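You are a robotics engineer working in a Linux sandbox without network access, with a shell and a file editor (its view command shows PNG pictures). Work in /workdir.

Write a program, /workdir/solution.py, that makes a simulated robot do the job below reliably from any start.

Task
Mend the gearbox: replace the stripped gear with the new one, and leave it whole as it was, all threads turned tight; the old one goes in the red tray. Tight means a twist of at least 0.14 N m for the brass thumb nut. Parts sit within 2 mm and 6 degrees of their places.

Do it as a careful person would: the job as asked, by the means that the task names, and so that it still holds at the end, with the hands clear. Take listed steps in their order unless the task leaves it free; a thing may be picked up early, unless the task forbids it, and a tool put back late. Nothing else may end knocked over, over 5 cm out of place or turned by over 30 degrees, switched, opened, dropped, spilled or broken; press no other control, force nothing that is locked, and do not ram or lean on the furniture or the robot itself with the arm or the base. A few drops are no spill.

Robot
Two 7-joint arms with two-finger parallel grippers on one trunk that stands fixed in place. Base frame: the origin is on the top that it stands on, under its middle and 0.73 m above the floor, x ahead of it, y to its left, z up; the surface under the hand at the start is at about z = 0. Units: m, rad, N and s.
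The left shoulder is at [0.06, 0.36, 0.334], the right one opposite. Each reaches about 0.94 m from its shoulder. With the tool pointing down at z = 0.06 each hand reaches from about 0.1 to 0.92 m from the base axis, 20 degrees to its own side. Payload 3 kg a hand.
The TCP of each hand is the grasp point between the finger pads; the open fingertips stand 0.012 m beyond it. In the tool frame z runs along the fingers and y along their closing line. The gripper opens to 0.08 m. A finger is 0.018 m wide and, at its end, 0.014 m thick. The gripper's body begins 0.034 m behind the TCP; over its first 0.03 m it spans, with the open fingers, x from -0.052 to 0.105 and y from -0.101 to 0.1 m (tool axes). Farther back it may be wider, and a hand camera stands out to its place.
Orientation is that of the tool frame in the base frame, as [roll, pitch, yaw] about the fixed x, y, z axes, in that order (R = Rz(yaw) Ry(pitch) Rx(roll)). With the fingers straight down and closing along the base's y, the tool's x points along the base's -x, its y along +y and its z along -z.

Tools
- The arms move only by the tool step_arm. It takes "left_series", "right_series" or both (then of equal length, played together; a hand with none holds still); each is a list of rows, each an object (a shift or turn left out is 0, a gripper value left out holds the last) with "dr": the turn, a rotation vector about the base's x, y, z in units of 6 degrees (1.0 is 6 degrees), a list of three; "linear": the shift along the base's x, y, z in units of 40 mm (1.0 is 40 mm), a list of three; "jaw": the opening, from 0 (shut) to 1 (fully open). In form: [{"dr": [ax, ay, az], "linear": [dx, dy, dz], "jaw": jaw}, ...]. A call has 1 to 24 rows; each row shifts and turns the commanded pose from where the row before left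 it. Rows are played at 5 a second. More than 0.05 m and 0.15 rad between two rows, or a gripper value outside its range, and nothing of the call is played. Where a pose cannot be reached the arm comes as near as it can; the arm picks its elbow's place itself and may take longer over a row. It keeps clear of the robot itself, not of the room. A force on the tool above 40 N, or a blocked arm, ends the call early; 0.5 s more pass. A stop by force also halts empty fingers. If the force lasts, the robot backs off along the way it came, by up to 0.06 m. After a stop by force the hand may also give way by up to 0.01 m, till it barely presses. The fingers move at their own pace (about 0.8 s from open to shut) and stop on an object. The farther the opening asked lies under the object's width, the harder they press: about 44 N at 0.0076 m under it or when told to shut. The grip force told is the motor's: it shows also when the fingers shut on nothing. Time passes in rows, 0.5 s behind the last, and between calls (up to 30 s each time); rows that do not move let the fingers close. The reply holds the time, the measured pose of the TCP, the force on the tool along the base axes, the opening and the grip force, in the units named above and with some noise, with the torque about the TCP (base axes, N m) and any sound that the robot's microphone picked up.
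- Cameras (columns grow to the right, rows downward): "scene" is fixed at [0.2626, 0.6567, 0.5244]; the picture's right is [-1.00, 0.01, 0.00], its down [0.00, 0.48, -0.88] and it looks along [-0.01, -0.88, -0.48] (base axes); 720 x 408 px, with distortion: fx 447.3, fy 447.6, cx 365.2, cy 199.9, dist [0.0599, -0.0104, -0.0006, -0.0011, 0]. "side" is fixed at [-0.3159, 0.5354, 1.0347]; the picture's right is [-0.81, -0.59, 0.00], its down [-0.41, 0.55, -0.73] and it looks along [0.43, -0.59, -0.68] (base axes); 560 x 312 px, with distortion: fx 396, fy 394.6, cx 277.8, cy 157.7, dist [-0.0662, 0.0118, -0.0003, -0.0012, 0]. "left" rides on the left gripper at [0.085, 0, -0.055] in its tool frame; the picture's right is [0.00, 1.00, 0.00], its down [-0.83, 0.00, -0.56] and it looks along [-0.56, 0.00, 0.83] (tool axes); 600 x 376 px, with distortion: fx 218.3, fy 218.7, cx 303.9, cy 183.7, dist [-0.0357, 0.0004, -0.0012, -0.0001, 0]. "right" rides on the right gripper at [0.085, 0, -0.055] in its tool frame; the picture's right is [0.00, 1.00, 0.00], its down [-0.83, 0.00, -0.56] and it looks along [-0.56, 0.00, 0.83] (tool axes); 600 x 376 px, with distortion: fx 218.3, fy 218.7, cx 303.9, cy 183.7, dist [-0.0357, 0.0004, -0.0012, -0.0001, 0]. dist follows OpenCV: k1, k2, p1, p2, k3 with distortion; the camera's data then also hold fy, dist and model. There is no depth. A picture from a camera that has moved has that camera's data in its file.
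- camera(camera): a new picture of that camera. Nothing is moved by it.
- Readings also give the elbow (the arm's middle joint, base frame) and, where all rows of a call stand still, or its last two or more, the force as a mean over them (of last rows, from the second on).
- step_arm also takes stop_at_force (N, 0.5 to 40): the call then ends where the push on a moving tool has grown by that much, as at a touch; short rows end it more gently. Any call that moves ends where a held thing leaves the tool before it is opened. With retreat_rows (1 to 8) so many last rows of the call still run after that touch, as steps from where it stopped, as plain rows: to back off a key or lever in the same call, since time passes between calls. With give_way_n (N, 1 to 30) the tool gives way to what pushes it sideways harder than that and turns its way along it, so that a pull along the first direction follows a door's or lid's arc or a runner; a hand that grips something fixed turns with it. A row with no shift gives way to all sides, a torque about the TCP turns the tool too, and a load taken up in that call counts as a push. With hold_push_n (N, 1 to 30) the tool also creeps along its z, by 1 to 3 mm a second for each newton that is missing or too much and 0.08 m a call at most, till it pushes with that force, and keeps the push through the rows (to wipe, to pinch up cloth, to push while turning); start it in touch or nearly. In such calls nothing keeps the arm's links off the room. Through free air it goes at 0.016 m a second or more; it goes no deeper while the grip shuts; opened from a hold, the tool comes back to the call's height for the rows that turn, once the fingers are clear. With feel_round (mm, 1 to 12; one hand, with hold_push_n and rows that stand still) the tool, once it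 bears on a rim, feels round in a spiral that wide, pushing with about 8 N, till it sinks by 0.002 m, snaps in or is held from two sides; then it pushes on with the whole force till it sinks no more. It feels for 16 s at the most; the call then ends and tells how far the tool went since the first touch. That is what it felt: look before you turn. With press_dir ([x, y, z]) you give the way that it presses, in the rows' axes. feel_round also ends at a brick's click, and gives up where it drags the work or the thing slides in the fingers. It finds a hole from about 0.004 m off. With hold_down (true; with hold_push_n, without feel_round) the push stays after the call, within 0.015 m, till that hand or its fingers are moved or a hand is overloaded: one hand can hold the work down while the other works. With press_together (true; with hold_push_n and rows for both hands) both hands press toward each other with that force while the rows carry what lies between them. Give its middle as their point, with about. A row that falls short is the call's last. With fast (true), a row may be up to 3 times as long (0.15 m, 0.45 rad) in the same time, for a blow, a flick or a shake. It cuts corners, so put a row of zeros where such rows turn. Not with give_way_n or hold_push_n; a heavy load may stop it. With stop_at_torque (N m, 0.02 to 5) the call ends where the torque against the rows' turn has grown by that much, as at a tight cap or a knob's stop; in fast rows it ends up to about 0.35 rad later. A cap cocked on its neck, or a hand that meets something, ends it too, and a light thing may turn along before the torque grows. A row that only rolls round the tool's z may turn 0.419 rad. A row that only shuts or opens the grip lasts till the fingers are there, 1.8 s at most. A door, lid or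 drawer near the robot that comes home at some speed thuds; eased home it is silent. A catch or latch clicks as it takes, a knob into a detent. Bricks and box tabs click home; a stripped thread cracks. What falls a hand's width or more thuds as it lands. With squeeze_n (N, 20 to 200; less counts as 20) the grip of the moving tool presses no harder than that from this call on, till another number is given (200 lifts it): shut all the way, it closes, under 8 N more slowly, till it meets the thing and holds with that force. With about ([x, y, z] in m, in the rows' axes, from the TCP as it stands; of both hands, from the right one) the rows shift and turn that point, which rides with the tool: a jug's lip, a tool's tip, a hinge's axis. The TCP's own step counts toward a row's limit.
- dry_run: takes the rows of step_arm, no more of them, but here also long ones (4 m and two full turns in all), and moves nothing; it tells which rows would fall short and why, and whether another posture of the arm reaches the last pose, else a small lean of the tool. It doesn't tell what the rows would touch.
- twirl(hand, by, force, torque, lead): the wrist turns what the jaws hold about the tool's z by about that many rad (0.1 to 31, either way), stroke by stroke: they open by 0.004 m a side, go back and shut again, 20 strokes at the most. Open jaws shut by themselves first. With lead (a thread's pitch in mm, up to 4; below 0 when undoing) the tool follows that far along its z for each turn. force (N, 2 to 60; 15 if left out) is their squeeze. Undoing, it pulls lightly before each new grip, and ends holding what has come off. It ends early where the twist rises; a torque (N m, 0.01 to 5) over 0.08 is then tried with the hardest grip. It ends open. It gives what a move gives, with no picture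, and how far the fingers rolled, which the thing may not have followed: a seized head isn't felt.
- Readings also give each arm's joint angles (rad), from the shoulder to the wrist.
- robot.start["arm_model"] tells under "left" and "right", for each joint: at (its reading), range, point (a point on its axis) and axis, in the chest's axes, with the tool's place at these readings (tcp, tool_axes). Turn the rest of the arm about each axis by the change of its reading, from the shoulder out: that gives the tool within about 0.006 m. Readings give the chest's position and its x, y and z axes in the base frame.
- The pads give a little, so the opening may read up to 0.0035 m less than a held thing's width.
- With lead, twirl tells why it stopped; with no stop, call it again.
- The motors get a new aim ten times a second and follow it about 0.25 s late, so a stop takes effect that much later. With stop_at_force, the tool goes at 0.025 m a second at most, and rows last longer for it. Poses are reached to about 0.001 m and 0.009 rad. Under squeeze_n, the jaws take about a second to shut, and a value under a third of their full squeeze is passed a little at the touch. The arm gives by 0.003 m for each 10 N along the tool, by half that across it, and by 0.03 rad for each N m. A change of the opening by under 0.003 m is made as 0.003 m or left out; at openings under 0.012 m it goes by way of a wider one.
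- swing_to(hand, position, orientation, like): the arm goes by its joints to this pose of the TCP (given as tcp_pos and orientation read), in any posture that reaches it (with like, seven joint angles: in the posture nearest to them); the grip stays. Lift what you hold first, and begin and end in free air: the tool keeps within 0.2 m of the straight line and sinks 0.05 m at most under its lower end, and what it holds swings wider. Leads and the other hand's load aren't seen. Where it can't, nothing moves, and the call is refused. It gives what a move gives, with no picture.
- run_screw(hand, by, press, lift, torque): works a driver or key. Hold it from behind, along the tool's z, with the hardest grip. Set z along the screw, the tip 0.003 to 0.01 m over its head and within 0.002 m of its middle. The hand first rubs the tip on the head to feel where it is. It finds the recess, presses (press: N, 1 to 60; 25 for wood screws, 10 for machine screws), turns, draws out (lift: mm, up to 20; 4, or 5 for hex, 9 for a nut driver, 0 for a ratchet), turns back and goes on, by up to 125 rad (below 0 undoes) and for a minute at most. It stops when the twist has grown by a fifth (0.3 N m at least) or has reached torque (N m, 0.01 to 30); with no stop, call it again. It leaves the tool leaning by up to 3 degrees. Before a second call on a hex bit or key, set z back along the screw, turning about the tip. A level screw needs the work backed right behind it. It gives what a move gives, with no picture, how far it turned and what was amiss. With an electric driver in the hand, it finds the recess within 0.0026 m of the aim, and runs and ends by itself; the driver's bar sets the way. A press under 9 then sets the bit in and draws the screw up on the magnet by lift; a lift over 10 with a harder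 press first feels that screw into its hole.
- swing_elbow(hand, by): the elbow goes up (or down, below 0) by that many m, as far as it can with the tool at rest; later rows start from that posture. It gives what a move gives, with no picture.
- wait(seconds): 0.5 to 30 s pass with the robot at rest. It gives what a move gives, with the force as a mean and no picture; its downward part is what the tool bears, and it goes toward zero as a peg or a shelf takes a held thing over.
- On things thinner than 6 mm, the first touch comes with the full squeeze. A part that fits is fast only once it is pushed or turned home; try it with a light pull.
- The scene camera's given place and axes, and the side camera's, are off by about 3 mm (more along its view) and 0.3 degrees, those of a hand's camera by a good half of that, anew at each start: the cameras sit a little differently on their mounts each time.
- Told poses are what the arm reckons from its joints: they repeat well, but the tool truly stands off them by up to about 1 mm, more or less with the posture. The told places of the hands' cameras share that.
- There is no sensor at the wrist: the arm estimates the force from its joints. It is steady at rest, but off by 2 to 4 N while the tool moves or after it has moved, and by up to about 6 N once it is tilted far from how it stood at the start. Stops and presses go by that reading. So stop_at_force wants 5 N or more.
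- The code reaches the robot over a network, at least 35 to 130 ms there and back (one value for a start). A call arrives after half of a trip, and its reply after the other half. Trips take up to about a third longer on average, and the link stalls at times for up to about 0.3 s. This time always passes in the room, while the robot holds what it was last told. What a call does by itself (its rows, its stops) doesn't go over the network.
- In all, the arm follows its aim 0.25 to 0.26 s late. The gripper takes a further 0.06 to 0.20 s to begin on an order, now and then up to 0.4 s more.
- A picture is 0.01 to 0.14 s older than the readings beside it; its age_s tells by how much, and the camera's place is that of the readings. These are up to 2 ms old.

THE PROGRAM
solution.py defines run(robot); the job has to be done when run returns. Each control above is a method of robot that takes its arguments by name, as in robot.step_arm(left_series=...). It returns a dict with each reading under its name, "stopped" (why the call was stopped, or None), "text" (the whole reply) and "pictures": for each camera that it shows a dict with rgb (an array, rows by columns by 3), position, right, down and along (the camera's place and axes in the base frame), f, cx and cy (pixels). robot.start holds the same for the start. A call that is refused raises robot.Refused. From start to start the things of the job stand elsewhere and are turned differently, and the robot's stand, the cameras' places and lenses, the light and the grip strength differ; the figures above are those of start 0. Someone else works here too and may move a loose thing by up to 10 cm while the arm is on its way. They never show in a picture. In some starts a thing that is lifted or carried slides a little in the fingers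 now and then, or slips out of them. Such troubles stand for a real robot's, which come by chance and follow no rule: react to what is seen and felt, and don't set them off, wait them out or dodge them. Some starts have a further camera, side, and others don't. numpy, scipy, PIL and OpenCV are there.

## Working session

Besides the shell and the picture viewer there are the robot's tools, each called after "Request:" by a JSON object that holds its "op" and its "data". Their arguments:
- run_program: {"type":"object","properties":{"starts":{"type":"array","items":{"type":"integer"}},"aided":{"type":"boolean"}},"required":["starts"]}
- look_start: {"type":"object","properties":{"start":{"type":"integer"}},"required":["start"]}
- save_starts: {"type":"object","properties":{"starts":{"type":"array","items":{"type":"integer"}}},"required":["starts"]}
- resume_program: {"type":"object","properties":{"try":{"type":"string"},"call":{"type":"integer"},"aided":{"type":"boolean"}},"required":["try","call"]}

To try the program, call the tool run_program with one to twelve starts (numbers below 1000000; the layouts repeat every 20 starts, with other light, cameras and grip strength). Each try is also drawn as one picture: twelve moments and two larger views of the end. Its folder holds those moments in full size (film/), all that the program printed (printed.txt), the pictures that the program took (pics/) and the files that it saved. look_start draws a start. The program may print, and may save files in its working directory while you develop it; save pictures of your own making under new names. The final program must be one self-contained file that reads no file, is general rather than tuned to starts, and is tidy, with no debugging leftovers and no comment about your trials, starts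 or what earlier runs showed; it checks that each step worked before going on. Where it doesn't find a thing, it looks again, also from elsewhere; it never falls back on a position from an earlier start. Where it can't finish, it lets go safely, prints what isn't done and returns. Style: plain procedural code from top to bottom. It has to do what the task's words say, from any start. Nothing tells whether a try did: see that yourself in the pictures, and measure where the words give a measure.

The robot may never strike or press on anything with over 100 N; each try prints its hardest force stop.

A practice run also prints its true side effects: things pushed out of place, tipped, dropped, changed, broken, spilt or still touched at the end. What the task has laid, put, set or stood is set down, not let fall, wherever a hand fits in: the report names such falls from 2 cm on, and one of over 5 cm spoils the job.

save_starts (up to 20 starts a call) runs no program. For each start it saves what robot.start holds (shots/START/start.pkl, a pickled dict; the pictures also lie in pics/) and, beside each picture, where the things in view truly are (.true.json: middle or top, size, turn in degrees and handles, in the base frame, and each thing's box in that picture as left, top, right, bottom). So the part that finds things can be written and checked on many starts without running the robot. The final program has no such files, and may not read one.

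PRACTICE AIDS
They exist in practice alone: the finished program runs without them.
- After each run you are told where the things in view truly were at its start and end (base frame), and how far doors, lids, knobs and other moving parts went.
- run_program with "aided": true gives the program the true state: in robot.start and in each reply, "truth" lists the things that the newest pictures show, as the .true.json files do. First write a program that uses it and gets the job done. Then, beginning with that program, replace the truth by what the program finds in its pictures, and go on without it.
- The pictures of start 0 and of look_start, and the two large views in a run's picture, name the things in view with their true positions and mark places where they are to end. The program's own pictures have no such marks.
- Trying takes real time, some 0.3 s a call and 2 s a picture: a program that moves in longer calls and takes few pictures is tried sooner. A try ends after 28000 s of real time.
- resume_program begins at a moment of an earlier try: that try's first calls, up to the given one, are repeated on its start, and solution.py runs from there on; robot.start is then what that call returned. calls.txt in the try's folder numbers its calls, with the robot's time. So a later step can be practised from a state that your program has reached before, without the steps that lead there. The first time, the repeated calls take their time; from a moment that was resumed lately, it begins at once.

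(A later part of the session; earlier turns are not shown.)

```bash
cd /workdir && sed -n 860,1290p solution.py
```

```text
def roominess(heights, poses, outside=HAND):
    """For each tool pose: 0 where the hand would touch something, 1 if it is tight, up to 3 if free."""
    points, room = apply_each(poses, outside), 0
    for margin in (0.003, 0.008, 0.016):
        disc = cv2.getStructuringElement(cv2.MORPH_ELLIPSE, (2 * round(margin / CELL) + 1,) * 2)
        leaflet = np.minimum((points[..., 0] + margin - S.back) / 0.73, 0.27)
        floor = np.maximum(on_map(cv2.dilate(heights, disc), points), leaflet)
        room = room + (points[..., 2] > floor + 0.001).all(1)
    return room * np.all([reach_to(points, hand) > PEDESTAL for hand in SIDE], (0, 2))


def strain(poses):
    """What each of the tool poses costs the arm.

    The wrist is kept within its range, from the shoulder, and from leaning toward the shoulder so far
    that the forearm comes low.
    """
    at = poses[:, :3, 3]
    reach = reach_to(at - 0.2 * poses[:, :3, 2], S.hand)
    inward = reach - reach_to(at, S.hand)
    turned = abs(wrap(np.arctan2(-poses[:, 0, 1], poses[:, 1, 1]) - middle_yaw(at)))
    return np.where((reach < NEAR) | (reach > FAR) | (inward < -0.09) | (turned > WRIST_RANGE), np.inf,
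                    8 * np.maximum(0, reach - 0.65) + 10 * np.maximum(0, inward))


def first_in_reach(options, costs):
    """The index of the cheapest of the tool poses that the hand can reach, or None."""
    straighten()
    costs = costs + strain(options)
    for _ in range(40):
        k = costs.argmin()
        if costs[k] == np.inf:
            break
        if in_reach(options[k]):
            return k
        apart = np.abs(options - options[k])
        costs[(apart[:, :3, 3].max(1) < 0.035) & (apart.max((1, 2)) < 0.19)] = np.inf
    return None


# ---------------------------------------------------------------- looking for things

SURVEYS = ((0.36, -0.10), (0.36, -0.20), (0.36, 0.08), (0.28, -0.10))


def survey(x, y):
    """Two pictures of the table from high above."""
    views = []
    for dy in (0.06, -0.04):
        travel(tool_at([x, y + dy, 0.30], 0, 0.45))
        views.append(look())
    return views


def find_gearbox():
    """Searches the table for the gearbox. Returns the pictures that show it."""
    for x, y in SURVEYS:
        views = survey(x, y)
        for _, T in find_pattern(views, BLUE, 0.016, plate_pattern):
            T, quality = locate(views, gearbox(), T, [0.01, 0.01, 0, 0, 0, 0.1], in_hand(views[0]),
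                                reaches=(8, 6, 4, 3, 2))
            if quality > 0.5:
                S.box = T
                return views
    raise Setback("the gearbox was not found")


def calibrate(views=()):
    """Looks at the gearbox from all sides, which also tells how the camera sits on the hand."""
    at, views = S.box[:3, 3] + 0.15 * UP, list(views)
    for offset in (2.2, 0.7, -0.8, -2.3):
        travel(tool_at(at, middle_yaw(at) + offset))
        views.append(look())
    T, quality = locate(views, gearbox(), S.box, [0.005, 0.005, 0.0005, 0, 0, 0.03],
                        reaches=(8, 6, 4, 3, 2, 2, 2), calibrate=True)
    if quality < 0.45:
        S.mount[S.hand] = np.zeros(6)
        find_gearbox()
        raise Setback("the gearbox is not where it was seen")
    S.box = T
    S.calibrated.add(S.hand)


def check_gearbox():
    """Measures the gearbox anew from where the hand is. Returns the picture."""
    view = look()
    T, quality = locate([view], gearbox(), S.box, [0.003, 0.003, 0, 0, 0, 0.03], in_hand(view))
    if quality < 0.4:
        find_gearbox()
        raise Setback("the gearbox is not where it was seen")
    S.box = T
    return view


def hand_for(at, hand):
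    """The hand asked for or, if a place is too near its shoulder, the other one."""
    return hand if reach_to(at, hand) > NEAR else max(SIDE, key=lambda each: reach_to(at, each))


def work_with(hand, width=GAPE):
    """Makes this hand the working one, with its camera known and its jaws open."""
    if hand != S.hand:
        rest()
        S.hand = hand
    if hand not in S.calibrated:
        calibrate()
    if abs(opening() - width) > 0.002:
        set_jaws(width)


def see_tray(views):
    """Returns whether the pictures show the red tray, and notes its place."""
    score, T = find_pattern(views, RED, 0.022, tray_pattern)[0]
    S.tray = T if score > 0.45 else None
    return S.tray is not None


def find_tray():
    if not any(see_tray(survey(x, y)) for x, y in ((0.36, S.box[1, 3] + 0.15), *SURVEYS)):
        raise Setback("the red tray was not found")


def close_views(at):
    """Two close pictures of a place, from different sides and past the gearbox and a held lid."""
    ways = np.array([(offset, lean, height, aside) for offset in np.linspace(-2.4, 2.4, 13)
                     for lean in (0, -0.3, 0.4) for height in (0.085, 0.125, 0.165) for aside in (0, 0.045)])
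    inward = unit(CENTRE - at[:2])
    options = np.array([tool_at([*(at[:2] + aside * inward), height], middle_yaw(at) + offset, lean)
                        for offset, lean, height, aside in ways])
    options = options @ frame([-0.045 * (S.held == "lid"), 0, 0])
    room = roominess(height_map() + 0.035, options, hand_and_load())
    costs = np.where(room > 1, abs(ways - (1, 0, 0, 0)) @ (0.1, 3, 20, 25), np.inf)
    cameras, views = (options @ [0.085, 0, -0.055, 1])[:, :3], []
    for point in at + np.column_stack([ring(0.012, 4), np.zeros(4)]):
        costs = costs + 2 * np.any([hides(body, S.box @ T, cameras, point)
                                    for shape, T in gearbox() for body in shape], 0)
    for _ in range(2):
        k = first_in_reach(options, costs)
        if k is None:
            raise Setback("there is no way to look at the place")
        travel(options[k])
        views.append(look())
        costs = costs + 5 * np.maximum(0, 1.6 - abs(wrap(ways[:, 0] - ways[k, 0])))
    return views


def settled(name, T, tilt=0.15):
    """A part's pose, made upright if it is nearly so, and put on the table or board if nearly there."""
    if tilt_of(T) < tilt:
        T = frame(T[:3, 3], turn(heading(T[:3, :3]) * UP))
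    for level in (S.box[2, 3], S.box[2, 3] + BOARD):
        if abs(underside(name, T) - level) < 0.003:
            return raised(T, level - underside(name, T))
    return T


def inspect(name, at):
    """Looks closely for a part about a place. Returns whether it is there, and notes how it lies."""
    held = S.held
    if not held:
        work_with(hand_for(at, S.hand), 0.08)
    try:
        views = close_views(at)
    except Setback:
        if held and not S.held:
            raise
        return False
    for T, merit in sightings(views, name, at):
        if merit > 1.3:
            if height_on_pin(name, T) is None:
                S.loose[name] = settled(name, T)
            else:
                S.fitted[name] = max(0, height_on_pin(name, T))
            return True
    return False


def turns_up(name, views=()):
    """Looks for a part where it is likeliest, then from high above, then on its pin and along the board."""
    if any(inspect(name, at) for at in S.hints[name]):
        return True
    for place in [None] * bool(views) + list(SURVEYS):
        if not S.held:
            work_with("left", 0.08)
        views = survey(*place) if place else views
        for T, merit in sightings(views, name):
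            if merit > 1.0 and inspect(name, apply(T, PARTS[name].middle)):
                return True
    sweep = apply(S.board, [(0, y, 0.02) for y in (-0.13, -0.25, 0.25)])
    return any(inspect(name, at) for at in (seat_of(name)[:3, 3], *sweep))


def missing(name):
    return name not in (S.held, *S.fitted, *S.loose)


def search(name, views=()):
    """Finds a part if it is not accounted for."""
    if missing(name) and not turns_up(name, views):
        raise Setback(f"the {name} was not found")


def lose(name):
    """Forgets where a part is, but for a hint where to look first."""
    S.hints[name] = [(S.loose.pop(name) if name in S.loose else seat_of(name))[:3, 3]]
    S.fitted.pop(name, None)


def parts_near(pose):
    return [name for name, T in S.loose.items() if np.linalg.norm((T - pose)[:2, 3]) < 0.16]


def recount(pose):
    """Looks anew for the parts that may have been moved to a place. Returns whether one has moved."""
    before = dict(S.loose)
    for name in PARTS:
        if name in parts_near(pose):
            lose(name)
        if missing(name):
            S.hints[name][1:] = [np.r_[pose[:2, 3], 0.02]]
            turns_up(name)
    return any(name not in before or np.linalg.norm((T - before[name])[:2, 3]) > 0.01
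               for name, T in S.loose.items())


def still_there(name, view):
    """Measures a loose part anew. Returns whether it is where it was last seen."""
    T, quality = locate_part([view], name, S.loose[name], [0.003, 0.003, 0.0004, 0, 0, 0.05])
    if quality > 0.35 and quality + coverage([view], name, T) > 0.65:
        S.loose[name] = T
        return True
    lose(name)
    return False


def shows(view, name):
    """Whether most of a loose part should show in a view."""
    part, T = PARTS[name], S.loose[name]
    points, _ = outline(view, [(part.shape, T)], surroundings(name) + in_hand(view))
    return len(points) > 50 and in_picture(view, project(view, apply(T, part.corners))).all()


def check_seated(name, view, height=0.0):
    """Looks whether a part that has just been let go sits on its pin, at this height above its seat."""
    seat, corners = raised(seat_of(name), height), PARTS[name].corners
    for again in (False, True):
        views = close_views(apply(seat, corners[:, 2].max() * UP)) if again else [view]
        T, quality = locate_part(views, name, seat, [0.0007, 0.0007, 0.003, 0.04, 0.04, 0.01])
        miss = np.abs(apply(T, corners) - apply(seat, corners))[:, 2].max()
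        if quality > 0.35 and miss < (0.0022 if name == "knob" else 0.0015):
            S.fitted[name] = height
            return
    lose(name)
    raise Setback(f"the {name} does not sit in its place")


# ---------------------------------------------------------------- taking and setting down

WORK_YAW = -np.pi / 3       # of the hand over the spindle, in the gearbox's frame
LEANS = (-0.45, -0.3, 0, 0.3, 0.55, 0.75)       # of the hand, when it is down at the table


def close_on(name, T, squeeze=200):
    """Shuts the jaws on the part that stands at T."""
    set_jaws(0, squeeze_n=squeeze)
    if not (0.01 < opening() < GAPE - 0.004 and squeezing()):
        set_jaws(GAPE)
        glide(raised(S.aim[S.hand], 0.04), 0.01)
        lose(name)
        raise Setback(f"the jaws did not get hold of the {name}")
    S.grip = np.linalg.inv(measured()) @ T
    S.grip[1, 3] = 0


def now_holding(name):
    S.held = name
    S.loose.pop(name, None)
    S.fitted.pop(name, None)


def let_go():
    """Opens the jaws round what they hold, without a push, and rises from it."""
    S.held = None
    glide(measured())
    set_jaws(GAPE)
    glide(raised(S.aim[S.hand], 0.035), 0.02)


def come_down(goal, name):
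    """Lowers the open jaws round a part."""
    travel(raised(goal, 0.035))
    if glide(goal, 0.005, stop_at_force=12):
        glide(raised(S.aim[S.hand], 0.04), 0.01)
        lose(name)
        recount(goal)
        raise Setback(f"the hand met something on its way to the {name}")
    settle(goal)


def standing_poses(name, grip):
    """Tool poses, about the origin, that put a held part down, each with how awkward it is; best first.

    The part is stood up if the hand can lean far enough for that, and else laid on its side.
    """
    part, ways = PARTS[name], []
    slant = np.arctan2(grip[0, 2], -grip[2, 2])
    for lean in [np.clip(slant, -0.6, 0.9), *np.arange(-0.6, 0.91, 0.05)]:
        tool = tool_at([0, 0, 0], 0, lean)
        tilt, lowest = tilt_of(tool @ grip), underside(name, tool @ grip)
        if apply(tool, HAND)[:, 2].min() > lowest + 0.001:
            upright = tilt + 1.2 * max(0, abs(lean) - 0.6)
            awkward = upright if tilt < part.steady else 1.5 + abs(tilt - 1.5) + 0.1 * abs(lean)
            ways.append((frame(-np.r_[(tool @ grip)[:2, 3], lowest]) @ tool, awkward))
    return sorted(ways, key=lambda way: way[1])


def grasps(name, T):
    """Ways to take a part that rests at T: pairs of a tool pose and a cost.

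    A square grip is best. Next come those in which the hand can stand the part up, and last, at a
    cost of over 10, those in which it can only carry it to a place with more room.
    """
    part, axis, middle = PARTS[name], T[:3, 2], middle_yaw(T[:3, 3])
    corners, lying = apply(T, part.corners), np.hypot(*axis[:2]) > 0.2
    along = np.arctan2(axis[1], axis[0]) - middle if lying else 0
    best_yaw = heading(T[:3, :3]) + WORK_YAW if name in ("lid", "knob") else middle
    for yaw in middle + wrap(along + np.arange(32) * np.pi / 16):
        cost = 0.3 * abs(wrap(yaw - best_yaw))
        closing = np.array([-np.sin(yaw), np.cos(yaw), 0])
        square = np.arctan2(axis[:2] @ [np.cos(yaw), np.sin(yaw)], axis[2])
        waist = part.waist if axis[2] > -0.5 else part.corners[:, 2].max() - part.waist
        leans, centre = LEANS, apply(T, waist * UP)
        if abs(axis @ closing) > 0.15:
            span = (corners - centre) @ closing
            leans = LEANS[1:4] if name != "lid" and np.ptp(span) < GAPE - 0.006 else ()
            centre = centre + closing * (span.min() + span.max()) / 2
            cost += 2 + abs(np.sin(2 * (yaw - middle - along)))
        elif LEANS[0] < square < LEANS[-1]:
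            yield tool_at(apply(T, part.grip * UP), yaw, square), cost
        for lean in leans:
            tool = tool_at(centre, yaw, lean) @ frame(-0.005 * UP)
            lift = max(0, underside(name, T) + 0.0015 - apply(tool, HAND)[:, 2].min())
            tool = raised(tool, lift)
            for _, awkward in standing_poses(name, np.linalg.inv(tool) @ T)[:1] if lift < 0.0065 else ():
                yield tool, cost + 3 + 0.5 * abs(lean) + 5 * awkward


def choose_grasp(name, hand):
    """The tool pose with which to take a loose part; by the hand asked for if it can, else the other."""
    first = hand_for(S.loose[name][:3, 3], hand)
    for hand in sorted(SIDE, key=lambda each: each != first):
        work_with(hand)
        ways = list(grasps(name, S.loose[name]))
        if not ways:
            break
        options, costs = map(np.array, zip(*ways))
        room = roominess(height_map(name), options)
        k = first_in_reach(options, np.where(room > 0, costs - 0.6 * room, np.inf))
        if k is not None:
            return options[k]
    lose(name)
    raise Setback(f"neither hand can get at the {name}")


def pick(name, hand):
    """Takes a loose part."""
    goal = choose_grasp(name, hand)
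    grasp = np.linalg.inv(S.loose[name]) @ goal
    travel(raised(goal, 0.06))
    if not still_there(name, look()):
        raise Setback(f"the {name} is not where it was seen")
    come_down(S.loose[name] @ grasp, name)
    T = S.loose[name]
    if not still_there(name, look()):
        glide(raised(S.aim[S.hand], 0.04), 0.01)
        raise Setback(f"the {name} is not between the jaws")
    if np.linalg.norm((S.loose[name] - T)[:3, 3]) > 0.003:
        shift([*(S.loose[name] - T)[:2, 3], 0])
        T = S.loose[name]
    close_on(name, T)
    now_holding(name)
    glide(raised(S.aim[S.hand], 0.02), 0.01)


def held_squarely(view, leeway=0.0025):
    """Measures the held part anew. Returns whether it sits straight, and slid no more than the leeway.

    Any part may slide down between the pads; the knob may also cock on its rounded head, and the lid
    may swing about its boss.
    """
    name, before = S.held, S.grip
    waist = apply(before, PARTS[name].waist * UP)
    cocks = {"knob": [(0.18, 0, 0)], "lid": [(0, 0.15, 0), (0, 0.3, 0), (0, 0.45, 0)]}.get(name, [])
    changes = [frame(slide * UP) for slide in (0, 0.004, 0.007)]
    changes += [frame(waist, turn(side * np.array(c))) @ frame(-waist) for c in cocks for side in (1, -1)]
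    fits = []
    for change in changes:
        spread = [0.0004, 0.0005, 0.001] if change[2, 3] > 0.002 else [0.002, 0.0005, 0.0003]
        T, quality = locate_part([view], name, view.tool @ change @ before,
                                 [*spread, 0, 0.05, 0.03 * (name == "lid")], axes=view.tool[:3, :3])
        seen = np.linalg.inv(view.tool) @ T
        doubt = 0.08 * bool(fits) + 40 * abs((seen - before)[0] @ [*PARTS[name].middle, 1])
        fits.append((seen, quality + 2 * coverage([view], name, T) - doubt, quality))
    seen, _, quality = best_first(fits)[0]
    *aside, down, _ = (seen - before) @ [*PARTS[name].middle, 1]
    if quality < 0.35:
        return False
    if np.hypot(*aside) > 0.0025 or down > leeway or tilt_of(frame(rotation=DOWN) @ seen) > 0.09:
        S.grip = seen
        return False
    S.grip = frame(before[:3, 3] + down * (down > 0.002) * UP, (seen if name == "lid" else before)[:3, :3])
    return True


def regrip_costs(name, places, heights):
    """For a part laid down at each of the places: what it then costs to take it so as to stand it up."""
    T, total = places[0], 0
    for tilt in PARTS[name].lying:
        lying = frame(T[:3, 3], turn(np.arctan2(T[1, 2], T[0, 2]) * UP) @ turn([0, tilt, 0]))
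        lying = raised(lying, underside(name, T) - underside(name, lying))
        least = np.full(len(places), 2.0)
        for tool, cost in grasps(name, lying):
            if cost < 10 and abs(tool[:3, 1] @ lying[:3, 2]) < 0.01:
                poses = places @ np.linalg.inv(T) @ tool
                least = np.minimum(least, np.where(roominess(heights, poses) > 1, strain(poses), np.inf))
        total = total + 4 * least
    return total


def spot_options(name, grip, pose, reserved):
    """Tool poses that would put a part, held with this grip and pose, on the board; and their costs.
```

```bash
cd /workdir && sed -n 1290,1712p solution.py
```

```text
    """Tool poses that would put a part, held with this grip and pose, on the board; and their costs.

    A part that is held at a slant goes well away from the gearbox, to leave room for a better grip.
    """
    laid = tilt_of(pose @ grip) > PARTS[name].steady
    heights = height_map(reserved=[] if laid else reserved)
    gaps = distance_transform_edt(heights < S.board[2, 3] + BOARD + 0.001) * CELL
    options, costs = [], []
    for x in np.arange(-0.065, 0.09, 0.015):
        for y in np.arange(-0.315, -0.09, 0.015):
            spot = apply(S.board, [x, y, BOARD])
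            if on_map(gaps, spot) < 0.028:
                continue
            cost = 20 * np.hypot(x, y + 0.22) if grip[2, 2] > -0.99 else 5 * np.hypot(x, y)
            cost += 40 * max(0, (NEAR + 0.03 if name == "old gear" else 0.23) - reach_to(spot, "right"))
            for offset in np.linspace(-2.5, 2.5, 19):
                options.append(frame(spot, turn((middle_yaw(spot) + offset) * UP)) @ pose)
                costs.append(cost + 0.15 * abs(offset))
    if not options:
        raise Setback(f"there is no room to set the {name} down")
    options = np.array(options)
    places = options @ grip
    if laid:
        costs = costs + regrip_costs(name, places, heights)
    footprints = apply_each(places, PARTS[name].corners[::2])
    gap = on_map(gaps, footprints).min(1)
    on_board = within(apply(np.linalg.inv(S.board), footprints)[..., :2], -84, 104, -330, 0).all(1)
    room = roominess(heights, options) * on_board * (gap > 0.018)
    costs = costs - 0.5 * room + (room == 1) + 100 * np.maximum(0, 0.04 - gap)
    return options, np.where(room > 0, costs, np.inf)


def choose_spot():
    """The tool pose at which the held part would stand free on the board, leaving room for the lid."""
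    reserved = []
    if "lid" in S.fitted and "new gear" not in S.fitted:
        grip = np.linalg.inv(tool_at(PARTS["lid"].grip * UP, WORK_YAW))
        options, costs = spot_options("lid", grip, standing_poses("lid", grip)[0][0], [])
        reserved = [(LID, options[costs.argmin()] @ grip)]
    for pose, _ in standing_poses(S.held, S.grip)[::3]:
        options, costs = spot_options(S.held, S.grip, pose, reserved)
        k = first_in_reach(options, costs)
        if k is not None:
            return options[k]
    raise Setback(f"there is no way to set the {S.held} down")


def lower(goal):
    """Lowers the held part until it bears on something. Returns whether that is about at the goal."""
    travel(raised(goal, 0.036))
    glide(raised(goal, -0.014), 0.003, stop_at_force=6)
    return measured()[2, 3] < goal[2, 3] + 0.006


def stand(goal):
    """Stands the held part at the goal and lets it go, unless another part has been moved there.

    A part that was held at a slant may come to rest in any way, so it is looked at afresh.
    """
    name = S.held
    if not lower(goal):
        glide(raised(S.aim[S.hand], 0.04), 0.01)
        if recount(goal):
            raise Setback(f"another part stands where the {name} was to go")
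        lower(goal)
    T = frame(measured()[:3, 3], goal[:3, :3]) @ S.grip
    S.loose[name] = settled(name, raised(T, goal[2, 3] - measured()[2, 3]), PARTS[name].steady + 0.05)
    let_go()
    if S.grip[2, 2] > -0.99:
        lose(name)
    else:
        still_there(name, look())
    search(name)


def set_down():
    """Stands the held part on a free spot of the board."""
    for _ in range(4):
        goal, grip = choose_spot(), S.grip
        travel(raised(goal, 0.07))
        view = look()
        held_squarely(view)
        gone = [other for other in parts_near(goal) if shows(view, other) and not still_there(other, view)]
        for other in gone:
            search(other)
        if not gone and grip[:3, 2] @ S.grip[:3, 2] > 0.99:
            return stand(raised(goal, underside(S.held, goal @ grip) - underside(S.held, goal @ S.grip)))
    raise Setback(f"no spot for the {S.held} stayed free")


# ---------------------------------------------------------------- the gearbox's parts

STROKE = np.radians(270)    # a whole number of the nut's eight sides, so that each grip is like the last
THREAD = 0.006              # how far a nut runs down its stud
FEED = 0.001 * STROKE / (2 * np.pi)
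TIGHT = 0.14                # N m


def work_pose(name, height=0.0, turned=0.0):
    """The tool pose that grips a part on its pin; for a nut, at the start of a stroke that tightens."""
    at = apply(seat_of(name), max(PARTS[name].grip + height, 0.0165) * UP)
    if "nut" in name:
        return tool_at(at, middle_yaw(at) + STROKE / 2 - turned)
    return tool_at(at, heading(S.box[:3, :3]) + WORK_YAW + np.pi * (S.hand == "right"))


def roll_rows(angle, step=0.415):
    """Rows that turn a nut and follow its thread."""
    count = int(abs(angle) / step) + 1
    return [row(FEED * angle / STROKE / count * UP, angle / count * UP)] * count


def swing_jaws(goal):
    """Opens the jaws round a nut and brings them to the start of a stroke."""
    play([jaw_row(0.031)] + rows_between(S.aim[S.hand], frame(S.aim[S.hand][:3, 3], goal[:3, :3])))
    settle(goal)


def unscrew(name):
    """Turns a nut until it can be lifted, and ends holding it."""
    for _ in range(15):
        close_on(name, raised(seat_of(name), S.fitted[name]))
        play(roll_rows(STROKE))
        S.fitted[name] = min(THREAD, S.fitted[name] + FEED)
        if S.fitted[name] > 0.9 * THREAD:
            before = measured()[2, 3]
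            shift(0.003 * UP)
            if measured()[2, 3] > before + 0.0018:
                return
            shift(-0.003 * UP)
        swing_jaws(work_pose(name, S.fitted[name], STROKE))
    glide(raised(S.aim[S.hand], 0.04), 0.01)
    raise Setback(f"the {name} does not come off")


def take_off(name, hand):
    """Takes a part off the gearbox, and ends holding it."""
    work_with(hand)
    travel(work_pose(name, 0.05, STROKE))
    check_gearbox()
    come_down(work_pose(name, S.fitted[name], STROKE), name)
    if "nut" in name:
        unscrew(name)
    else:
        close_on(name, raised(seat_of(name), S.fitted[name]))
    now_holding(name)
    for _ in range(9 if name == "knob" else 0):
        before = measured()[2, 3]
        shift(0.0015 * UP)
        if measured()[2, 3] > before + 0.0012:
            break
    clear = work_pose(name, PARTS[name].entry + 0.008)[2, 3]
    if glide(raised(S.aim[S.hand], clear - S.aim[S.hand][2, 3]), 0.004):
        let_go()
        lose(name)
        raise Setback(f"the {name} is stuck")


def take(name, hand):
    """Takes a part from wherever it is."""
    search(name)
    (take_off if name in S.fitted else pick)(name, hand)


def hold(name, hand, squarely=True):
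    """Gets a part into a hand, setting it down and taking it anew as often as needed."""
    for _ in range(5):
        if S.held == name and S.hand == hand and (held_squarely(look()) or not squarely):
            return
        if S.held:
            set_down()
        take(name, hand)
    raise Setback(f"the {name} could not be taken squarely")


def line_up(goal):
    """Comes down the last millimetres to a pose, working off what is left of a miss to the side."""
    glide(raised(goal, 0.005), 0.01)
    trust_reading()
    for _ in range(5):
        miss = goal[:2, 3] - measured()[:2, 3]
        shift([*(0.6 * miss * (np.abs(miss) > 0.00025)), -0.001])


def sink(goal, entry, lead):
    """Lowers the held part until the hand lags its aim by the lead. Returns its height over the goal."""
    while True:
        height = measured()[2, 3] - goal[2, 3]
        lag = measured()[2, 3] - S.aim[S.hand][2, 3]
        if lag > lead or height < -0.005:
            return height
        if shift((-0.004 if 0.007 < height < entry - 0.005 and lag < 0.001 else -0.0012) * UP):
            return height


def feel_for_pin():
    play([row()] * 3, hold_push_n=8, feel_round=5)
    S.aim[S.hand] = measured()


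def work_in(name, goal, entry):
    """Lowers the held part over its pin. Returns whether it got to the goal.

    If it bears on the pin's tip, the hand feels round. If it catches farther down, as a lid does on a
    stud or a gear on the worm, the hand turns it to and fro, a little wider each time.
    """
    line_up(raised(goal, entry + 0.0025))
    feels, turns = 2, [0, 1, -1, 2, -2, 3, -3]
    for attempt in range(12):
        height = sink(goal, entry, 0.0018 + 0.00015 * attempt)
        on_tip = height > entry - 0.003
        if height < (0.0025 if name == "knob" else 0.0008 if name == "lid" else 0.0012):
            return True
        if on_tip and feels:
            feels -= 1
            feel_for_pin()
        elif not on_tip and len(turns) > 1:
            angle = (turns[1] - turns.pop(0)) * (0.012 if name == "lid" else 0.08)
            play([row(rotation=angle / 6 * UP)] * 6)
        else:
            break
    return height < 0.0025 and not on_tip


def seated_pose(name):
    """The tool pose that puts the held part in its seat."""
    goal = seat_of(name) @ np.linalg.inv(S.grip)
    if name == "lid" or name == "knob" and abs(yaw_of(goal) - middle_yaw(goal[:3, 3])) < WRIST_RANGE:
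        return goal
    rotation = work_pose(name)[:3, :3]
    return frame(seat_of(name)[:3, 3] - rotation @ S.grip[:3, 3], rotation)


def thread_on(name):
    """Brings the held part down its pin: to its seat, or a nut to the start of its thread."""
    stop = THREAD if "nut" in name else 0
    entry = PARTS[name].entry - stop
    travel(raised(seated_pose(name), stop + entry + 0.012))
    if not held_squarely(check_gearbox(), 0.009):
        set_down()
        raise Setback(f"the {name} slid in the fingers")
    goal = raised(seated_pose(name), stop)
    if not work_in(name, goal, entry):
        glide(raised(S.aim[S.hand], goal[2, 3] + entry + 0.012 - S.aim[S.hand][2, 3]), 0.005)
        set_down()
        raise Setback(f"the {name} does not go on its pin")
    S.held, S.fitted[name] = None, stop


def press_knob():
    """Pushes the knob home in small steps, until it snaps."""
    for _ in range(12):
        if S.snapped or S.reading[S.hand + "_contact_force"][2] > 35 or shift(-0.0012 * UP):
            break
    if not S.snapped:
        let_go()
        raise Setback("the knob does not snap on")


def tighten():
    """Turns the gripped nut through a stroke, in small steps. Returns whether it went tight.

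    A tight nut stays behind: the jaws ride up from its flats, and the wrist feels the twist.
    """
    narrowest, twists = opening(), []
    for each in roll_rows(-STROKE, 0.15):
        play([each])
        narrowest = min(narrowest, opening())
        twists.append(twist())
        if opening() > narrowest + 0.00055:
            set_jaws(0.031)
            return max(twists[-4:]) - twist() > TIGHT
    return False


def screw_down(name):
    """Takes a nut that rests on the start of its thread, and turns it down until it is tight."""
    let_go()
    check_seated(name, check_gearbox(), THREAD)
    come_down(work_pose(name, THREAD), name)
    for stroke in range(15):
        run_down = S.fitted[name] < FEED / 2
        close_on(name, raised(seat_of(name), S.fitted[name]), 34 if run_down else 20)
        if not run_down:
            play([row(-0.0012 * UP)] * (stroke < 2) + roll_rows(-STROKE))
        elif tighten():
            return
        S.fitted[name] = max(0, S.fitted[name] - FEED)
        swing_jaws(work_pose(name, S.fitted[name]))
    let_go()
    lose(name)
    raise Setback(f"the {name} does not get tight")


# ---------------------------------------------------------------- the job

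def get_bearings(name):
    """Finds the gearbox, the tray and the new gear."""
    views = find_gearbox()
    calibrate(views)
    S.board, S.back = S.box, S.box[0, 3] + 0.118
    see_tray(views)
    search(name, views)


def lay_aside(name):
    """Takes a part off the gearbox and stands it on the board."""
    for _ in range(4):
        if S.held:
            set_down()
        if name in S.loose and tilt_of(S.loose[name]) < 0.12 and S.loose[name][2, 3] < BOARD + 0.003:
            return
        take(name, "left")
    raise Setback(f"the {name} does not stay standing")


def in_tray(name):
    if name not in S.loose or S.tray is None:
        return False
    return within(apply(np.linalg.inv(S.tray) @ S.loose[name], PARTS[name].middle)[:2], -50, 50, -42, 42)


def discard(name):
    """Stands a part in the red tray, which only the right hand can reach.

    If the part has fallen in, it is taken up and set down properly, provided the hand can get at it.
    """
    if S.tray is None:
        find_tray()
    search(name)
    fell_in = in_tray(name)
    try:
        hold(name, "right", squarely=False)
    except Setback:
        if fell_in and not S.held:
            return
        raise
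    ways = np.array([(x, y, offset) for x in (-0.02, 0, 0.02) for y in (-0.018, -0.009, 0, 0.009, 0.018)
                     for offset in np.linspace(-2.4, 2.4, 25)])
    poses = [pose for pose, _ in standing_poses(name, S.grip)]
    if not poses:
        raise Setback(f"the {name} sits too deep in the fingers to be set down")
    tray, pose, middle = S.tray, min(poses, key=lambda T: T[2, 2]), middle_yaw(S.tray[:3, 3])
    options = np.array([frame(apply(tray, [x, y, 0.013]), turn((middle + offset) * UP)) @ pose
                        for x, y, offset in ways])
    room = roominess(height_map(), options)
    k = first_in_reach(options, np.where(room > 0, abs(ways) @ (30, 30, 0.5) - room, np.inf))
    if k is None:
        set_down()
        raise Setback(f"the hand cannot get into the tray with the {name}")
    goal = options[k]
    travel(raised(goal, 0.12))
    if not see_tray([look()]) or np.linalg.norm((S.tray - tray)[:2, 3]) > 0.012:
        raise Setback("the red tray is not where it was seen")
    stand(goal)
    if not in_tray(name):
        raise Setback(f"the {name} is not in the tray")


def put_on(name):
    """Puts a part in its place on the gearbox."""
    hold(name, "left")
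    S.snapped = False
    thread_on(name)
    if name == "knob":
        press_knob()
    if "nut" in name:
        screw_down(name)
    let_go()
    check_seated(name, look())


STEPS = (
    (get_bearings, "new gear", "find the gearbox and the new gear"),
    (lay_aside, "knob", "pull the knob off"),
    (lay_aside, "first nut", "undo the first nut"),
    (lay_aside, "second nut", "undo the second nut"),
    (lay_aside, "lid", "lift the lid off"),
    (discard, "old gear", "put the old gear in the red tray"),
    (put_on, "new gear", "put the new gear in"),
    (put_on, "lid", "put the lid on"),
    (put_on, "first nut", "tighten the first nut"),
    (put_on, "second nut", "tighten the second nut"),
    (put_on, "knob", "press the knob on"),
)


def empty_hand():
    if S.held:
        set_down()
    set_jaws(GAPE)


def persist(step, *arguments):
    """Tries a step until it works out. Returns whether it did."""
    for _ in range(8):
        try:
            step(*arguments)
            return True
        except (Setback, S.robot.Refused) as reason:
            print(f"Setback: {reason}.")
    return False


def run(robot):
    S.robot, S.reading = robot, robot.start
    S.aim, S.mount, S.whites, S.calibrated = {}, {}, {}, set()
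    S.box = S.tray = S.held = S.grip = None
    S.fitted = dict.fromkeys(["old gear", "lid", "first nut", "second nut", "knob"], 0)
    S.loose, S.hints = {}, {name: [] for name in PARTS}
    S.snapped = S.cramped = False
    for S.hand in SIDE:
        S.aim[S.hand], S.mount[S.hand], S.whites[S.hand] = measured(), np.zeros(6), []
    persist(rest)
    S.hand = "left"
    for number, (step, name, _) in enumerate(STEPS):
        if not persist(step, name):
            print("Not done: " + "; ".join(words for _, _, words in STEPS[number:]) + ".")
            break
    else:
        print("The gearbox is mended, and the old gear is in the red tray.")
    persist(empty_hand)
    persist(rest)
```

Request:
{"op": "run_program", "data": {"starts": [502,509,510,511,512,513,514,515,516,517]}}

```text
start 502: the program ran to its end; ended at 800 s after 497 calls; force stops 0; side effects: none; picture: runs/051_start502/film.png
truly, at the start (base frame, m): gear middle [0.225, -0.21, 0.025], turned 159.0 degrees; gearbox lid middle [0.263, -0.114, 0.076], turned -90.0 degrees; brass thumb nut middle [0.309, -0.091, 0.076], turned -90.0 degrees; brass thumb nut middle [0.217, -0.143, 0.076], turned -90.0 degrees; swing knob middle [0.253, -0.103, 0.104], turned -90.0 degrees; scrap top [0.263, 0.152, 0.013], turned -90.0 degrees; gearbox leaflet middle [0.521, -0.081, 0.133], turned -90.0 degrees; yellow t-shirt middle [0.479, -0.503, 0.035], its own corners (two of the hem, then the upper outer ends) [[0.56, -0.508, 0.002], [0.484, -0.526, 0.001], [0.463, -0.405, 0.001], [0.54, -0.576, 0.003]], the middle of its top edge [0.387, -0.45, 0.002], 17% lying open; blue shorts middle [0.502, 0.283, 0.033], its own corners (two of the hem, then the upper outer ends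) [[0.554, 0.274, 0.001], [0.549, 0.391, 0.001], [0.441, 0.405, 0.003], [0.414, 0.256, 0.003]], the middle of its top edge [0.486, 0.361, 0.001], 18% lying open; motor on its stand middle [0.26, -0.049, 0.061], turned -90.0 degrees
truly, at the end (base frame, m): gear middle [0.254, -0.102, 0.067], turned 141.0 degrees; gearbox lid middle [0.264, -0.114, 0.076], turned -91.0 degrees; brass thumb nut middle [0.31, -0.091, 0.076], turned 171.0 degrees; brass thumb nut middle [0.218, -0.143, 0.076], turned 148.0 degrees; swing knob middle [0.254, -0.103, 0.104], turned -91.0 degrees; stripped gear middle [0.267, 0.148, 0.029], turned 35.0 degrees; scrap top [0.264, 0.152, 0.013], turned -90.0 degrees
The gearbox is mended, and the old gear is in the red tray.

start 509: the program ran to its end; ended at 823 s after 507 calls; force stops 0; side effects: none; picture: runs/051_start509/film.png
truly, at the start (base frame, m): gear middle [0.227, -0.273, 0.025], turned 123.0 degrees; gearbox lid middle [0.263, -0.064, 0.076], turned -90.0 degrees; brass thumb nut middle [0.309, -0.041, 0.076], turned -90.0 degrees; brass thumb nut middle [0.217, -0.093, 0.076], turned -90.0 degrees; swing knob middle [0.253, -0.053, 0.104], turned -90.0 degrees; scrap top [0.263, 0.202, 0.013], turned -90.0 degrees; gearbox leaflet middle [0.503, -0.049, 0.133], turned -96.0 degrees; blue shorts middle [0.502, 0.333, 0.033], its own corners (two of the hem, then the upper outer ends) [[0.554, 0.324, 0.001], [0.549, 0.441, 0.001], [0.441, 0.455, 0.003], [0.414, 0.306, 0.003]], the middle of its top edge [0.486, 0.411, 0.001], 18% lying open; motor on its stand middle [0.26, 0.001, 0.061], turned -90.0 degrees; yellow t-shirt middle [0.479, -0.453, 0.035], its own corners (two of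 the hem, then the upper outer ends) [[0.56, -0.458, 0.002], [0.484, -0.476, 0.001], [0.463, -0.355, 0.001], [0.54, -0.526, 0.003]], the middle of its top edge [0.387, -0.4, 0.002], 17% lying open; red tray middle [0.263, 0.202, 0.02], turned -90.0 degrees; repair board middle [0.263, -0.058, 0.005], turned -90.0 degrees
truly, at the end (base frame, m): gear middle [0.256, -0.054, 0.067], turned -173.0 degrees; gearbox lid middle [0.267, -0.066, 0.076], turned -89.0 degrees; brass thumb nut middle [0.312, -0.042, 0.076], turned 169.0 degrees; brass thumb nut middle [0.22, -0.095, 0.076], turned 160.0 degrees; swing knob middle [0.256, -0.054, 0.104], turned -90.0 degrees; stripped gear middle [0.265, 0.197, 0.029], turned 35.0 degrees; scrap top [0.264, 0.201, 0.013], turned -90.0 degrees
The gearbox is mended, and the old gear is in the red tray.

start 510: the program ran to its end; ended at 773 s after 498 calls; force stops 0; side effects: none; picture: runs/051_start510/film.png
truly, at the start (base frame, m): gear middle [0.262, -0.225, 0.025], turned 142.0 degrees; gearbox lid middle [0.263, -0.064, 0.076], turned -90.0 degrees; brass thumb nut middle [0.309, -0.041, 0.076], turned -90.0 degrees; brass thumb nut middle [0.217, -0.093, 0.076], turned -90.0 degrees; swing knob middle [0.253, -0.053, 0.104], turned -90.0 degrees; scrap top [0.263, 0.202, 0.013], turned -90.0 degrees; gearbox leaflet middle [0.494, -0.054, 0.133], turned -95.0 degrees; yellow t-shirt middle [0.479, -0.453, 0.035], its own corners (two of the hem, then the upper outer ends) [[0.56, -0.457, 0.002], [0.484, -0.476, 0.001], [0.463, -0.355, 0.001], [0.54, -0.526, 0.003]], the middle of its top edge [0.388, -0.4, 0.002], 17% lying open; blue shorts middle [0.502, 0.333, 0.033], its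 own corners (two of the hem, then the upper outer ends) [[0.554, 0.324, 0.001], [0.549, 0.441, 0.001], [0.441, 0.456, 0.003], [0.414, 0.306, 0.003]], the middle of its top edge [0.485, 0.411, 0.001], 18% lying open; motor on its stand middle [0.26, 0.001, 0.061], turned -90.0 degrees; red tray middle [0.263, 0.202, 0.02], turned -90.0 degrees
truly, at the end (base frame, m): gear middle [0.253, -0.055, 0.067], turned -157.0 degrees; gearbox lid middle [0.263, -0.066, 0.076], turned -90.0 degrees; brass thumb nut middle [0.309, -0.043, 0.076], turned 169.0 degrees; brass thumb nut middle [0.217, -0.095, 0.076], turned 156.0 degrees; swing knob middle [0.253, -0.055, 0.104], turned -91.0 degrees; stripped gear middle [0.263, 0.199, 0.029], turned 36.0 degrees; scrap top [0.263, 0.201, 0.013], turned -90.0 degrees
The gearbox is mended, and the old gear is in the red tray.

start 511: the program ran to its end; ended at 788 s after 491 calls; force stops 1, the hardest at 40 N; side effects: none; picture: runs/051_start511/film.png
truly, at the start (base frame, m): gear middle [0.324, -0.302, 0.025], turned -53.0 degrees; gearbox lid middle [0.263, -0.064, 0.076], turned -90.0 degrees; brass thumb nut middle [0.309, -0.041, 0.076], turned -90.0 degrees; brass thumb nut middle [0.217, -0.093, 0.076], turned -90.0 degrees; swing knob middle [0.253, -0.053, 0.104], turned -90.0 degrees; scrap top [0.263, 0.202, 0.013], turned -90.0 degrees; gearbox leaflet middle [0.488, -0.069, 0.133], turned -90.0 degrees; yellow t-shirt middle [0.479, -0.453, 0.035], its own corners (two of the hem, then the upper outer ends) [[0.56, -0.458, 0.002], [0.484, -0.476, 0.001], [0.463, -0.355, 0.001], [0.54, -0.526, 0.003]], the middle of its top edge [0.387, -0.4, 0.002], 17% lying open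; blue shorts middle [0.502, 0.333, 0.033], its own corners (two of the hem, then the upper outer ends) [[0.554, 0.324, 0.001], [0.549, 0.441, 0.001], [0.441, 0.455, 0.003], [0.414, 0.306, 0.003]], the middle of its top edge [0.486, 0.411, 0.001], 18% lying open; motor on its stand middle [0.26, 0.001, 0.061], turned -90.0 degrees; red tray middle [0.263, 0.202, 0.02], turned -90.0 degrees; repair board middle [0.263, -0.058, 0.005], turned -90.0 degrees
truly, at the end (base frame, m): gear middle [0.252, -0.054, 0.067], turned -85.0 degrees; gearbox lid middle [0.263, -0.065, 0.076], turned -90.0 degrees; brass thumb nut middle [0.308, -0.042, 0.076], turned -96.0 degrees; brass thumb nut middle [0.216, -0.094, 0.076], turned 156.0 degrees; swing knob middle [0.252, -0.054, 0.104], turned -89.0 degrees; stripped gear middle [0.262, 0.198, 0.029], turned 42.0 degrees; scrap top [0.263, 0.201, 0.013], turned -90.0 degrees
The gearbox is mended, and the old gear is in the red tray.

start 512: the program ran to its end; ended at 785 s after 530 calls; force stops 0; side effects: none; picture: runs/051_start512/film.png
truly, at the start (base frame, m): gear middle [0.26, -0.207, 0.025], turned -97.0 degrees; gearbox lid middle [0.263, 0.036, 0.076], turned -90.0 degrees; brass thumb nut middle [0.309, 0.059, 0.076], turned -90.0 degrees; brass thumb nut middle [0.217, 0.007, 0.076], turned -90.0 degrees; swing knob middle [0.253, 0.047, 0.104], turned -90.0 degrees; scrap top [0.263, 0.302, 0.013], turned -90.0 degrees; gearbox leaflet middle [0.509, 0.014, 0.133], turned -95.0 degrees; yellow t-shirt middle [0.479, -0.353, 0.035], its own corners (two of the hem, then the upper outer ends) [[0.56, -0.358, 0.002], [0.484, -0.376, 0.001], [0.463, -0.255, 0.001], [0.54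, -0.426, 0.003]], the middle of its top edge [0.387, -0.3, 0.002], 17% lying open; motor on its stand middle [0.26, 0.101, 0.061], turned -90.0 degrees; red tray middle [0.263, 0.302, 0.02], turned -90.0 degrees; blue shorts middle [0.502, 0.433, 0.033], its own corners (two of the hem, then the upper outer ends) [[0.554, 0.424, 0.001], [0.549, 0.541, 0.001], [0.441, 0.555, 0.003], [0.414, 0.406, 0.003]], the middle of its top edge [0.486, 0.511, 0.001], 18% lying open; repair board middle [0.263, 0.042, 0.005], turned -90.0 degrees
truly, at the end (base frame, m): gear middle [0.252, 0.047, 0.067], turned -41.0 degrees; gearbox lid middle [0.261, 0.036, 0.076], turned -91.0 degrees; brass thumb nut middle [0.307, 0.059, 0.076], turned -109.0 degrees; brass thumb nut middle [0.215, 0.008, 0.076], turned 163.0 degrees; swing knob middle [0.251, 0.047, 0.104], turned -152.0 degrees; stripped gear middle [0.261, 0.308, 0.029], turned 41.0 degrees; scrap top [0.263, 0.302, 0.013], turned -90.0 degrees
The gearbox is mended, and the old gear is in the red tray.

start 513: the program ran to its end; ended at 816 s after 553 calls; force stops 0; side effects: none; picture: runs/051_start513/film.png
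truly, at the start (base frame, m): gear middle [0.233, -0.178, 0.025], turned -141.0 degrees; gearbox lid middle [0.263, -0.064, 0.076], turned -90.0 degrees; brass thumb nut middle [0.309, -0.041, 0.076], turned -90.0 degrees; brass thumb nut middle [0.217, -0.093, 0.076], turned -90.0 degrees; swing knob middle [0.253, -0.053, 0.104], turned -90.0 degrees; scrap top [0.263, 0.202, 0.013], turned -90.0 degrees; gearbox leaflet middle [0.483, -0.122, 0.133], turned -92.0 degrees; yellow t-shirt middle [0.479, -0.453, 0.035], its own corners (two of the hem, then the upper outer ends) [[0.56, -0.458, 0.002], [0.484, -0.476, 0.001], [0.463, -0.355, 0.001], [0.54, -0.526, 0.003]], the middle of its top edge [0.387, -0.4, 0.002], 17% lying open; blue shorts middle [0.502, 0.333, 0.033], its own corners (two of the hem, then the upper outer ends) [[0.554, 0.324, 0.001], [0.549, 0.441, 0.001], [0.441, 0.455, 0.003], [0.414, 0.306, 0.003]], the middle of its top edge [0.486, 0.411, 0.001], 18% lying open; motor on its stand middle [0.26, 0.001, 0.061], turned -90.0 degrees; red tray middle [0.263, 0.202, 0.02], turned -90.0 degrees
truly, at the end (base frame, m): gear middle [0.252, -0.052, 0.067], turned -74.0 degrees; gearbox lid middle [0.262, -0.063, 0.076], turned -90.0 degrees; brass thumb nut middle [0.308, -0.041, 0.076], turned -100.0 degrees; brass thumb nut middle [0.216, -0.092, 0.076], turned 157.0 degrees; swing knob middle [0.252, -0.052, 0.104], turned -91.0 degrees; stripped gear middle [0.262, 0.2, 0.029], turned 33.0 degrees; scrap top [0.263, 0.202, 0.013], turned -90.0 degrees
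Setback: the first nut does not go on its pin.
The gearbox is mended, and the old gear is in the red tray.

start 514: the program ran to its end; ended at 770 s after 502 calls; force stops 0; side effects: none; picture: runs/051_start514/film.png
truly, at the start (base frame, m): gear middle [0.193, -0.184, 0.025], turned -115.0 degrees; gearbox lid middle [0.263, -0.014, 0.076], turned -90.0 degrees; brass thumb nut middle [0.309, 0.009, 0.076], turned -90.0 degrees; brass thumb nut middle [0.217, -0.043, 0.076], turned -90.0 degrees; swing knob middle [0.253, -0.003, 0.104], turned -90.0 degrees; scrap top [0.263, 0.252, 0.013], turned -90.0 degrees; gearbox leaflet middle [0.502, -0.063, 0.133], turned -84.0 degrees; yellow t-shirt middle [0.479, -0.403, 0.035], its own corners (two of the hem, then the upper outer ends) [[0.56, -0.408, 0.002], [0.484, -0.426, 0.001], [0.463, -0.305, 0.001], [0.54, -0.476, 0.003]], the middle of its top edge [0.387, -0.35, 0.002], 17% lying open; blue shorts middle [0.502, 0.383, 0.033], its own corners (two of the hem, then the upper outer ends) [[0.554, 0.374, 0.001], [0.549, 0.491, 0.001], [0.441, 0.505, 0.003], [0.414, 0.356, 0.003]], the middle of its top edge [0.486, 0.461, 0.001], 18% lying open; motor on its stand middle [0.26, 0.051, 0.061], turned -90.0 degrees; red tray middle [0.263, 0.252, 0.02], turned -90.0 degrees
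truly, at the end (base frame, m): gear middle [0.25, -0.002, 0.067], turned -54.0 degrees; gearbox lid middle [0.259, -0.013, 0.076], turned -92.0 degrees; brass thumb nut middle [0.306, 0.009, 0.076], turned 175.0 degrees; brass thumb nut middle [0.213, -0.042, 0.076], turned 161.0 degrees; swing knob middle [0.25, -0.002, 0.104], turned -91.0 degrees; stripped gear middle [0.262, 0.25, 0.029], turned 40.0 degrees; scrap top [0.262, 0.252, 0.013], turned -90.0 degrees
The gearbox is mended, and the old gear is in the red tray.

start 515: the program ran to its end; ended at 762 s after 493 calls; force stops 0; side effects: none; picture: runs/051_start515/film.png
truly, at the start (base frame, m): gear middle [0.332, -0.188, 0.025], turned -168.0 degrees; gearbox lid middle [0.263, 0.036, 0.076], turned -90.0 degrees; brass thumb nut middle [0.309, 0.059, 0.076], turned -90.0 degrees; brass thumb nut middle [0.217, 0.007, 0.076], turned -90.0 degrees; swing knob middle [0.253, 0.047, 0.104], turned -90.0 degrees; scrap top [0.263, 0.302, 0.013], turned -90.0 degrees; blue shorts middle [0.502, 0.433, 0.033], its own corners (two of the hem, then the upper outer ends) [[0.554, 0.424, 0.001], [0.549, 0.541, 0.001], [0.441, 0.555, 0.003], [0.414, 0.406, 0.003]], the middle of its top edge [0.486, 0.511, 0.001], 18% lying open; gearbox leaflet middle [0.508, 0.005, 0.133], turned -93.0 degrees; red tray middle [0.263, 0.302, 0.02], turned -90.0 degrees; motor on its stand middle [0.26, 0.101, 0.061], turned -90.0 degrees
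truly, at the end (base frame, m): gear middle [0.25, 0.046, 0.067], turned 139.0 degrees; gearbox lid middle [0.26, 0.035, 0.076], turned -91.0 degrees; brass thumb nut middle [0.306, 0.057, 0.076], turned -88.0 degrees; brass thumb nut middle [0.214, 0.006, 0.076], turned 161.0 degrees; swing knob middle [0.25, 0.046, 0.104], turned -91.0 degrees; stripped gear middle [0.262, 0.308, 0.029], turned 28.0 degrees; scrap top [0.262, 0.301, 0.013], turned -90.0 degrees
The gearbox is mended, and the old gear is in the red tray.

start 516: the program ran to its end; ended at 791 s after 512 calls; force stops 0; side effects: none; picture: runs/051_start516/film.png
truly, at the start (base frame, m): gear middle [0.238, -0.242, 0.025], turned 99.0 degrees; gearbox lid middle [0.263, -0.064, 0.076], turned -90.0 degrees; brass thumb nut middle [0.309, -0.041, 0.076], turned -90.0 degrees; brass thumb nut middle [0.217, -0.093, 0.076], turned -90.0 degrees; swing knob middle [0.253, -0.053, 0.104], turned -90.0 degrees; scrap top [0.263, 0.202, 0.013], turned -90.0 degrees; blue shorts middle [0.502, 0.333, 0.033], its own corners (two of the hem, then the upper outer ends) [[0.554, 0.324, 0.001], [0.549, 0.441, 0.001], [0.441, 0.455, 0.003], [0.414, 0.306, 0.003]], the middle of its top edge [0.486, 0.411, 0.001], 18% lying open; gearbox leaflet middle [0.518, -0.095, 0.133], turned -92.0 degrees; yellow t-shirt middle [0.479, -0.453, 0.035], its own corners (two of the hem, then the upper outer ends) [[0.56, -0.458, 0.002], [0.484, -0.476, 0.001], [0.463, -0.355, 0.001], [0.54, -0.526, 0.003]], the middle of its top edge [0.387, -0.4, 0.002], 17% lying open; motor on its stand middle [0.26, 0.001, 0.061], turned -90.0 degrees; red tray middle [0.263, 0.202, 0.02], turned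 -90.0 degrees
truly, at the end (base frame, m): gear middle [0.251, -0.054, 0.067], turned 157.0 degrees; gearbox lid middle [0.26, -0.065, 0.076], turned -90.0 degrees; brass thumb nut middle [0.307, -0.042, 0.076], turned -97.0 degrees; brass thumb nut middle [0.214, -0.093, 0.076], turned 146.0 degrees; swing knob middle [0.251, -0.053, 0.104], turned -90.0 degrees; stripped gear middle [0.264, 0.198, 0.029], turned 36.0 degrees; scrap top [0.262, 0.202, 0.013], turned -90.0 degrees
The gearbox is mended, and the old gear is in the red tray.

start 517: the program ran to its end; ended at 798 s after 511 calls; force stops 0; side effects: none; picture: runs/051_start517/film.png
truly, at the start (base frame, m): gear middle [0.337, -0.3, 0.025], turned 95.0 degrees; gearbox lid middle [0.263, -0.064, 0.076], turned -90.0 degrees; brass thumb nut middle [0.309, -0.041, 0.076], turned -90.0 degrees; brass thumb nut middle [0.217, -0.093, 0.076], turned -90.0 degrees; swing knob middle [0.253, -0.053, 0.104], turned -90.0 degrees; scrap top [0.263, 0.202, 0.013], turned -90.0 degrees; yellow t-shirt middle [0.479, -0.453, 0.035], its own corners (two of the hem, then the upper outer ends) [[0.56, -0.457, 0.002], [0.484, -0.476, 0.001], [0.463, -0.355, 0.001], [0.54, -0.526, 0.003]], the middle of its top edge [0.388, -0.4, 0.002], 17% lying open; gearbox leaflet middle [0.51, -0.104, 0.133], turned -89.0 degrees; blue shorts middle [0.502, 0.333, 0.033], its own corners (two of the hem, then the upper outer ends) [[0.554, 0.324, 0.001], [0.549, 0.441, 0.001], [0.441, 0.456, 0.003], [0.414, 0.306, 0.003]], the middle of its top edge [0.485, 0.411, 0.001], 18% lying open; motor on its stand middle [0.26, 0.001, 0.061], turned -90.0 degrees; red tray middle [0.263,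 0.202, 0.02], turned -90.0 degrees
truly, at the end (base frame, m): gear middle [0.251, -0.055, 0.067], turned 50.0 degrees; gearbox lid middle [0.26, -0.067, 0.076], turned -90.0 degrees; brass thumb nut middle [0.307, -0.044, 0.076], turned 168.0 degrees; brass thumb nut middle [0.214, -0.095, 0.076], turned 154.0 degrees; swing knob middle [0.251, -0.055, 0.104], turned -90.0 degrees; stripped gear middle [0.262, 0.2, 0.029], turned 31.0 degrees; scrap top [0.262, 0.201, 0.013], turned -90.0 degrees
The gearbox is mended, and the old gear is in the red tray.
```

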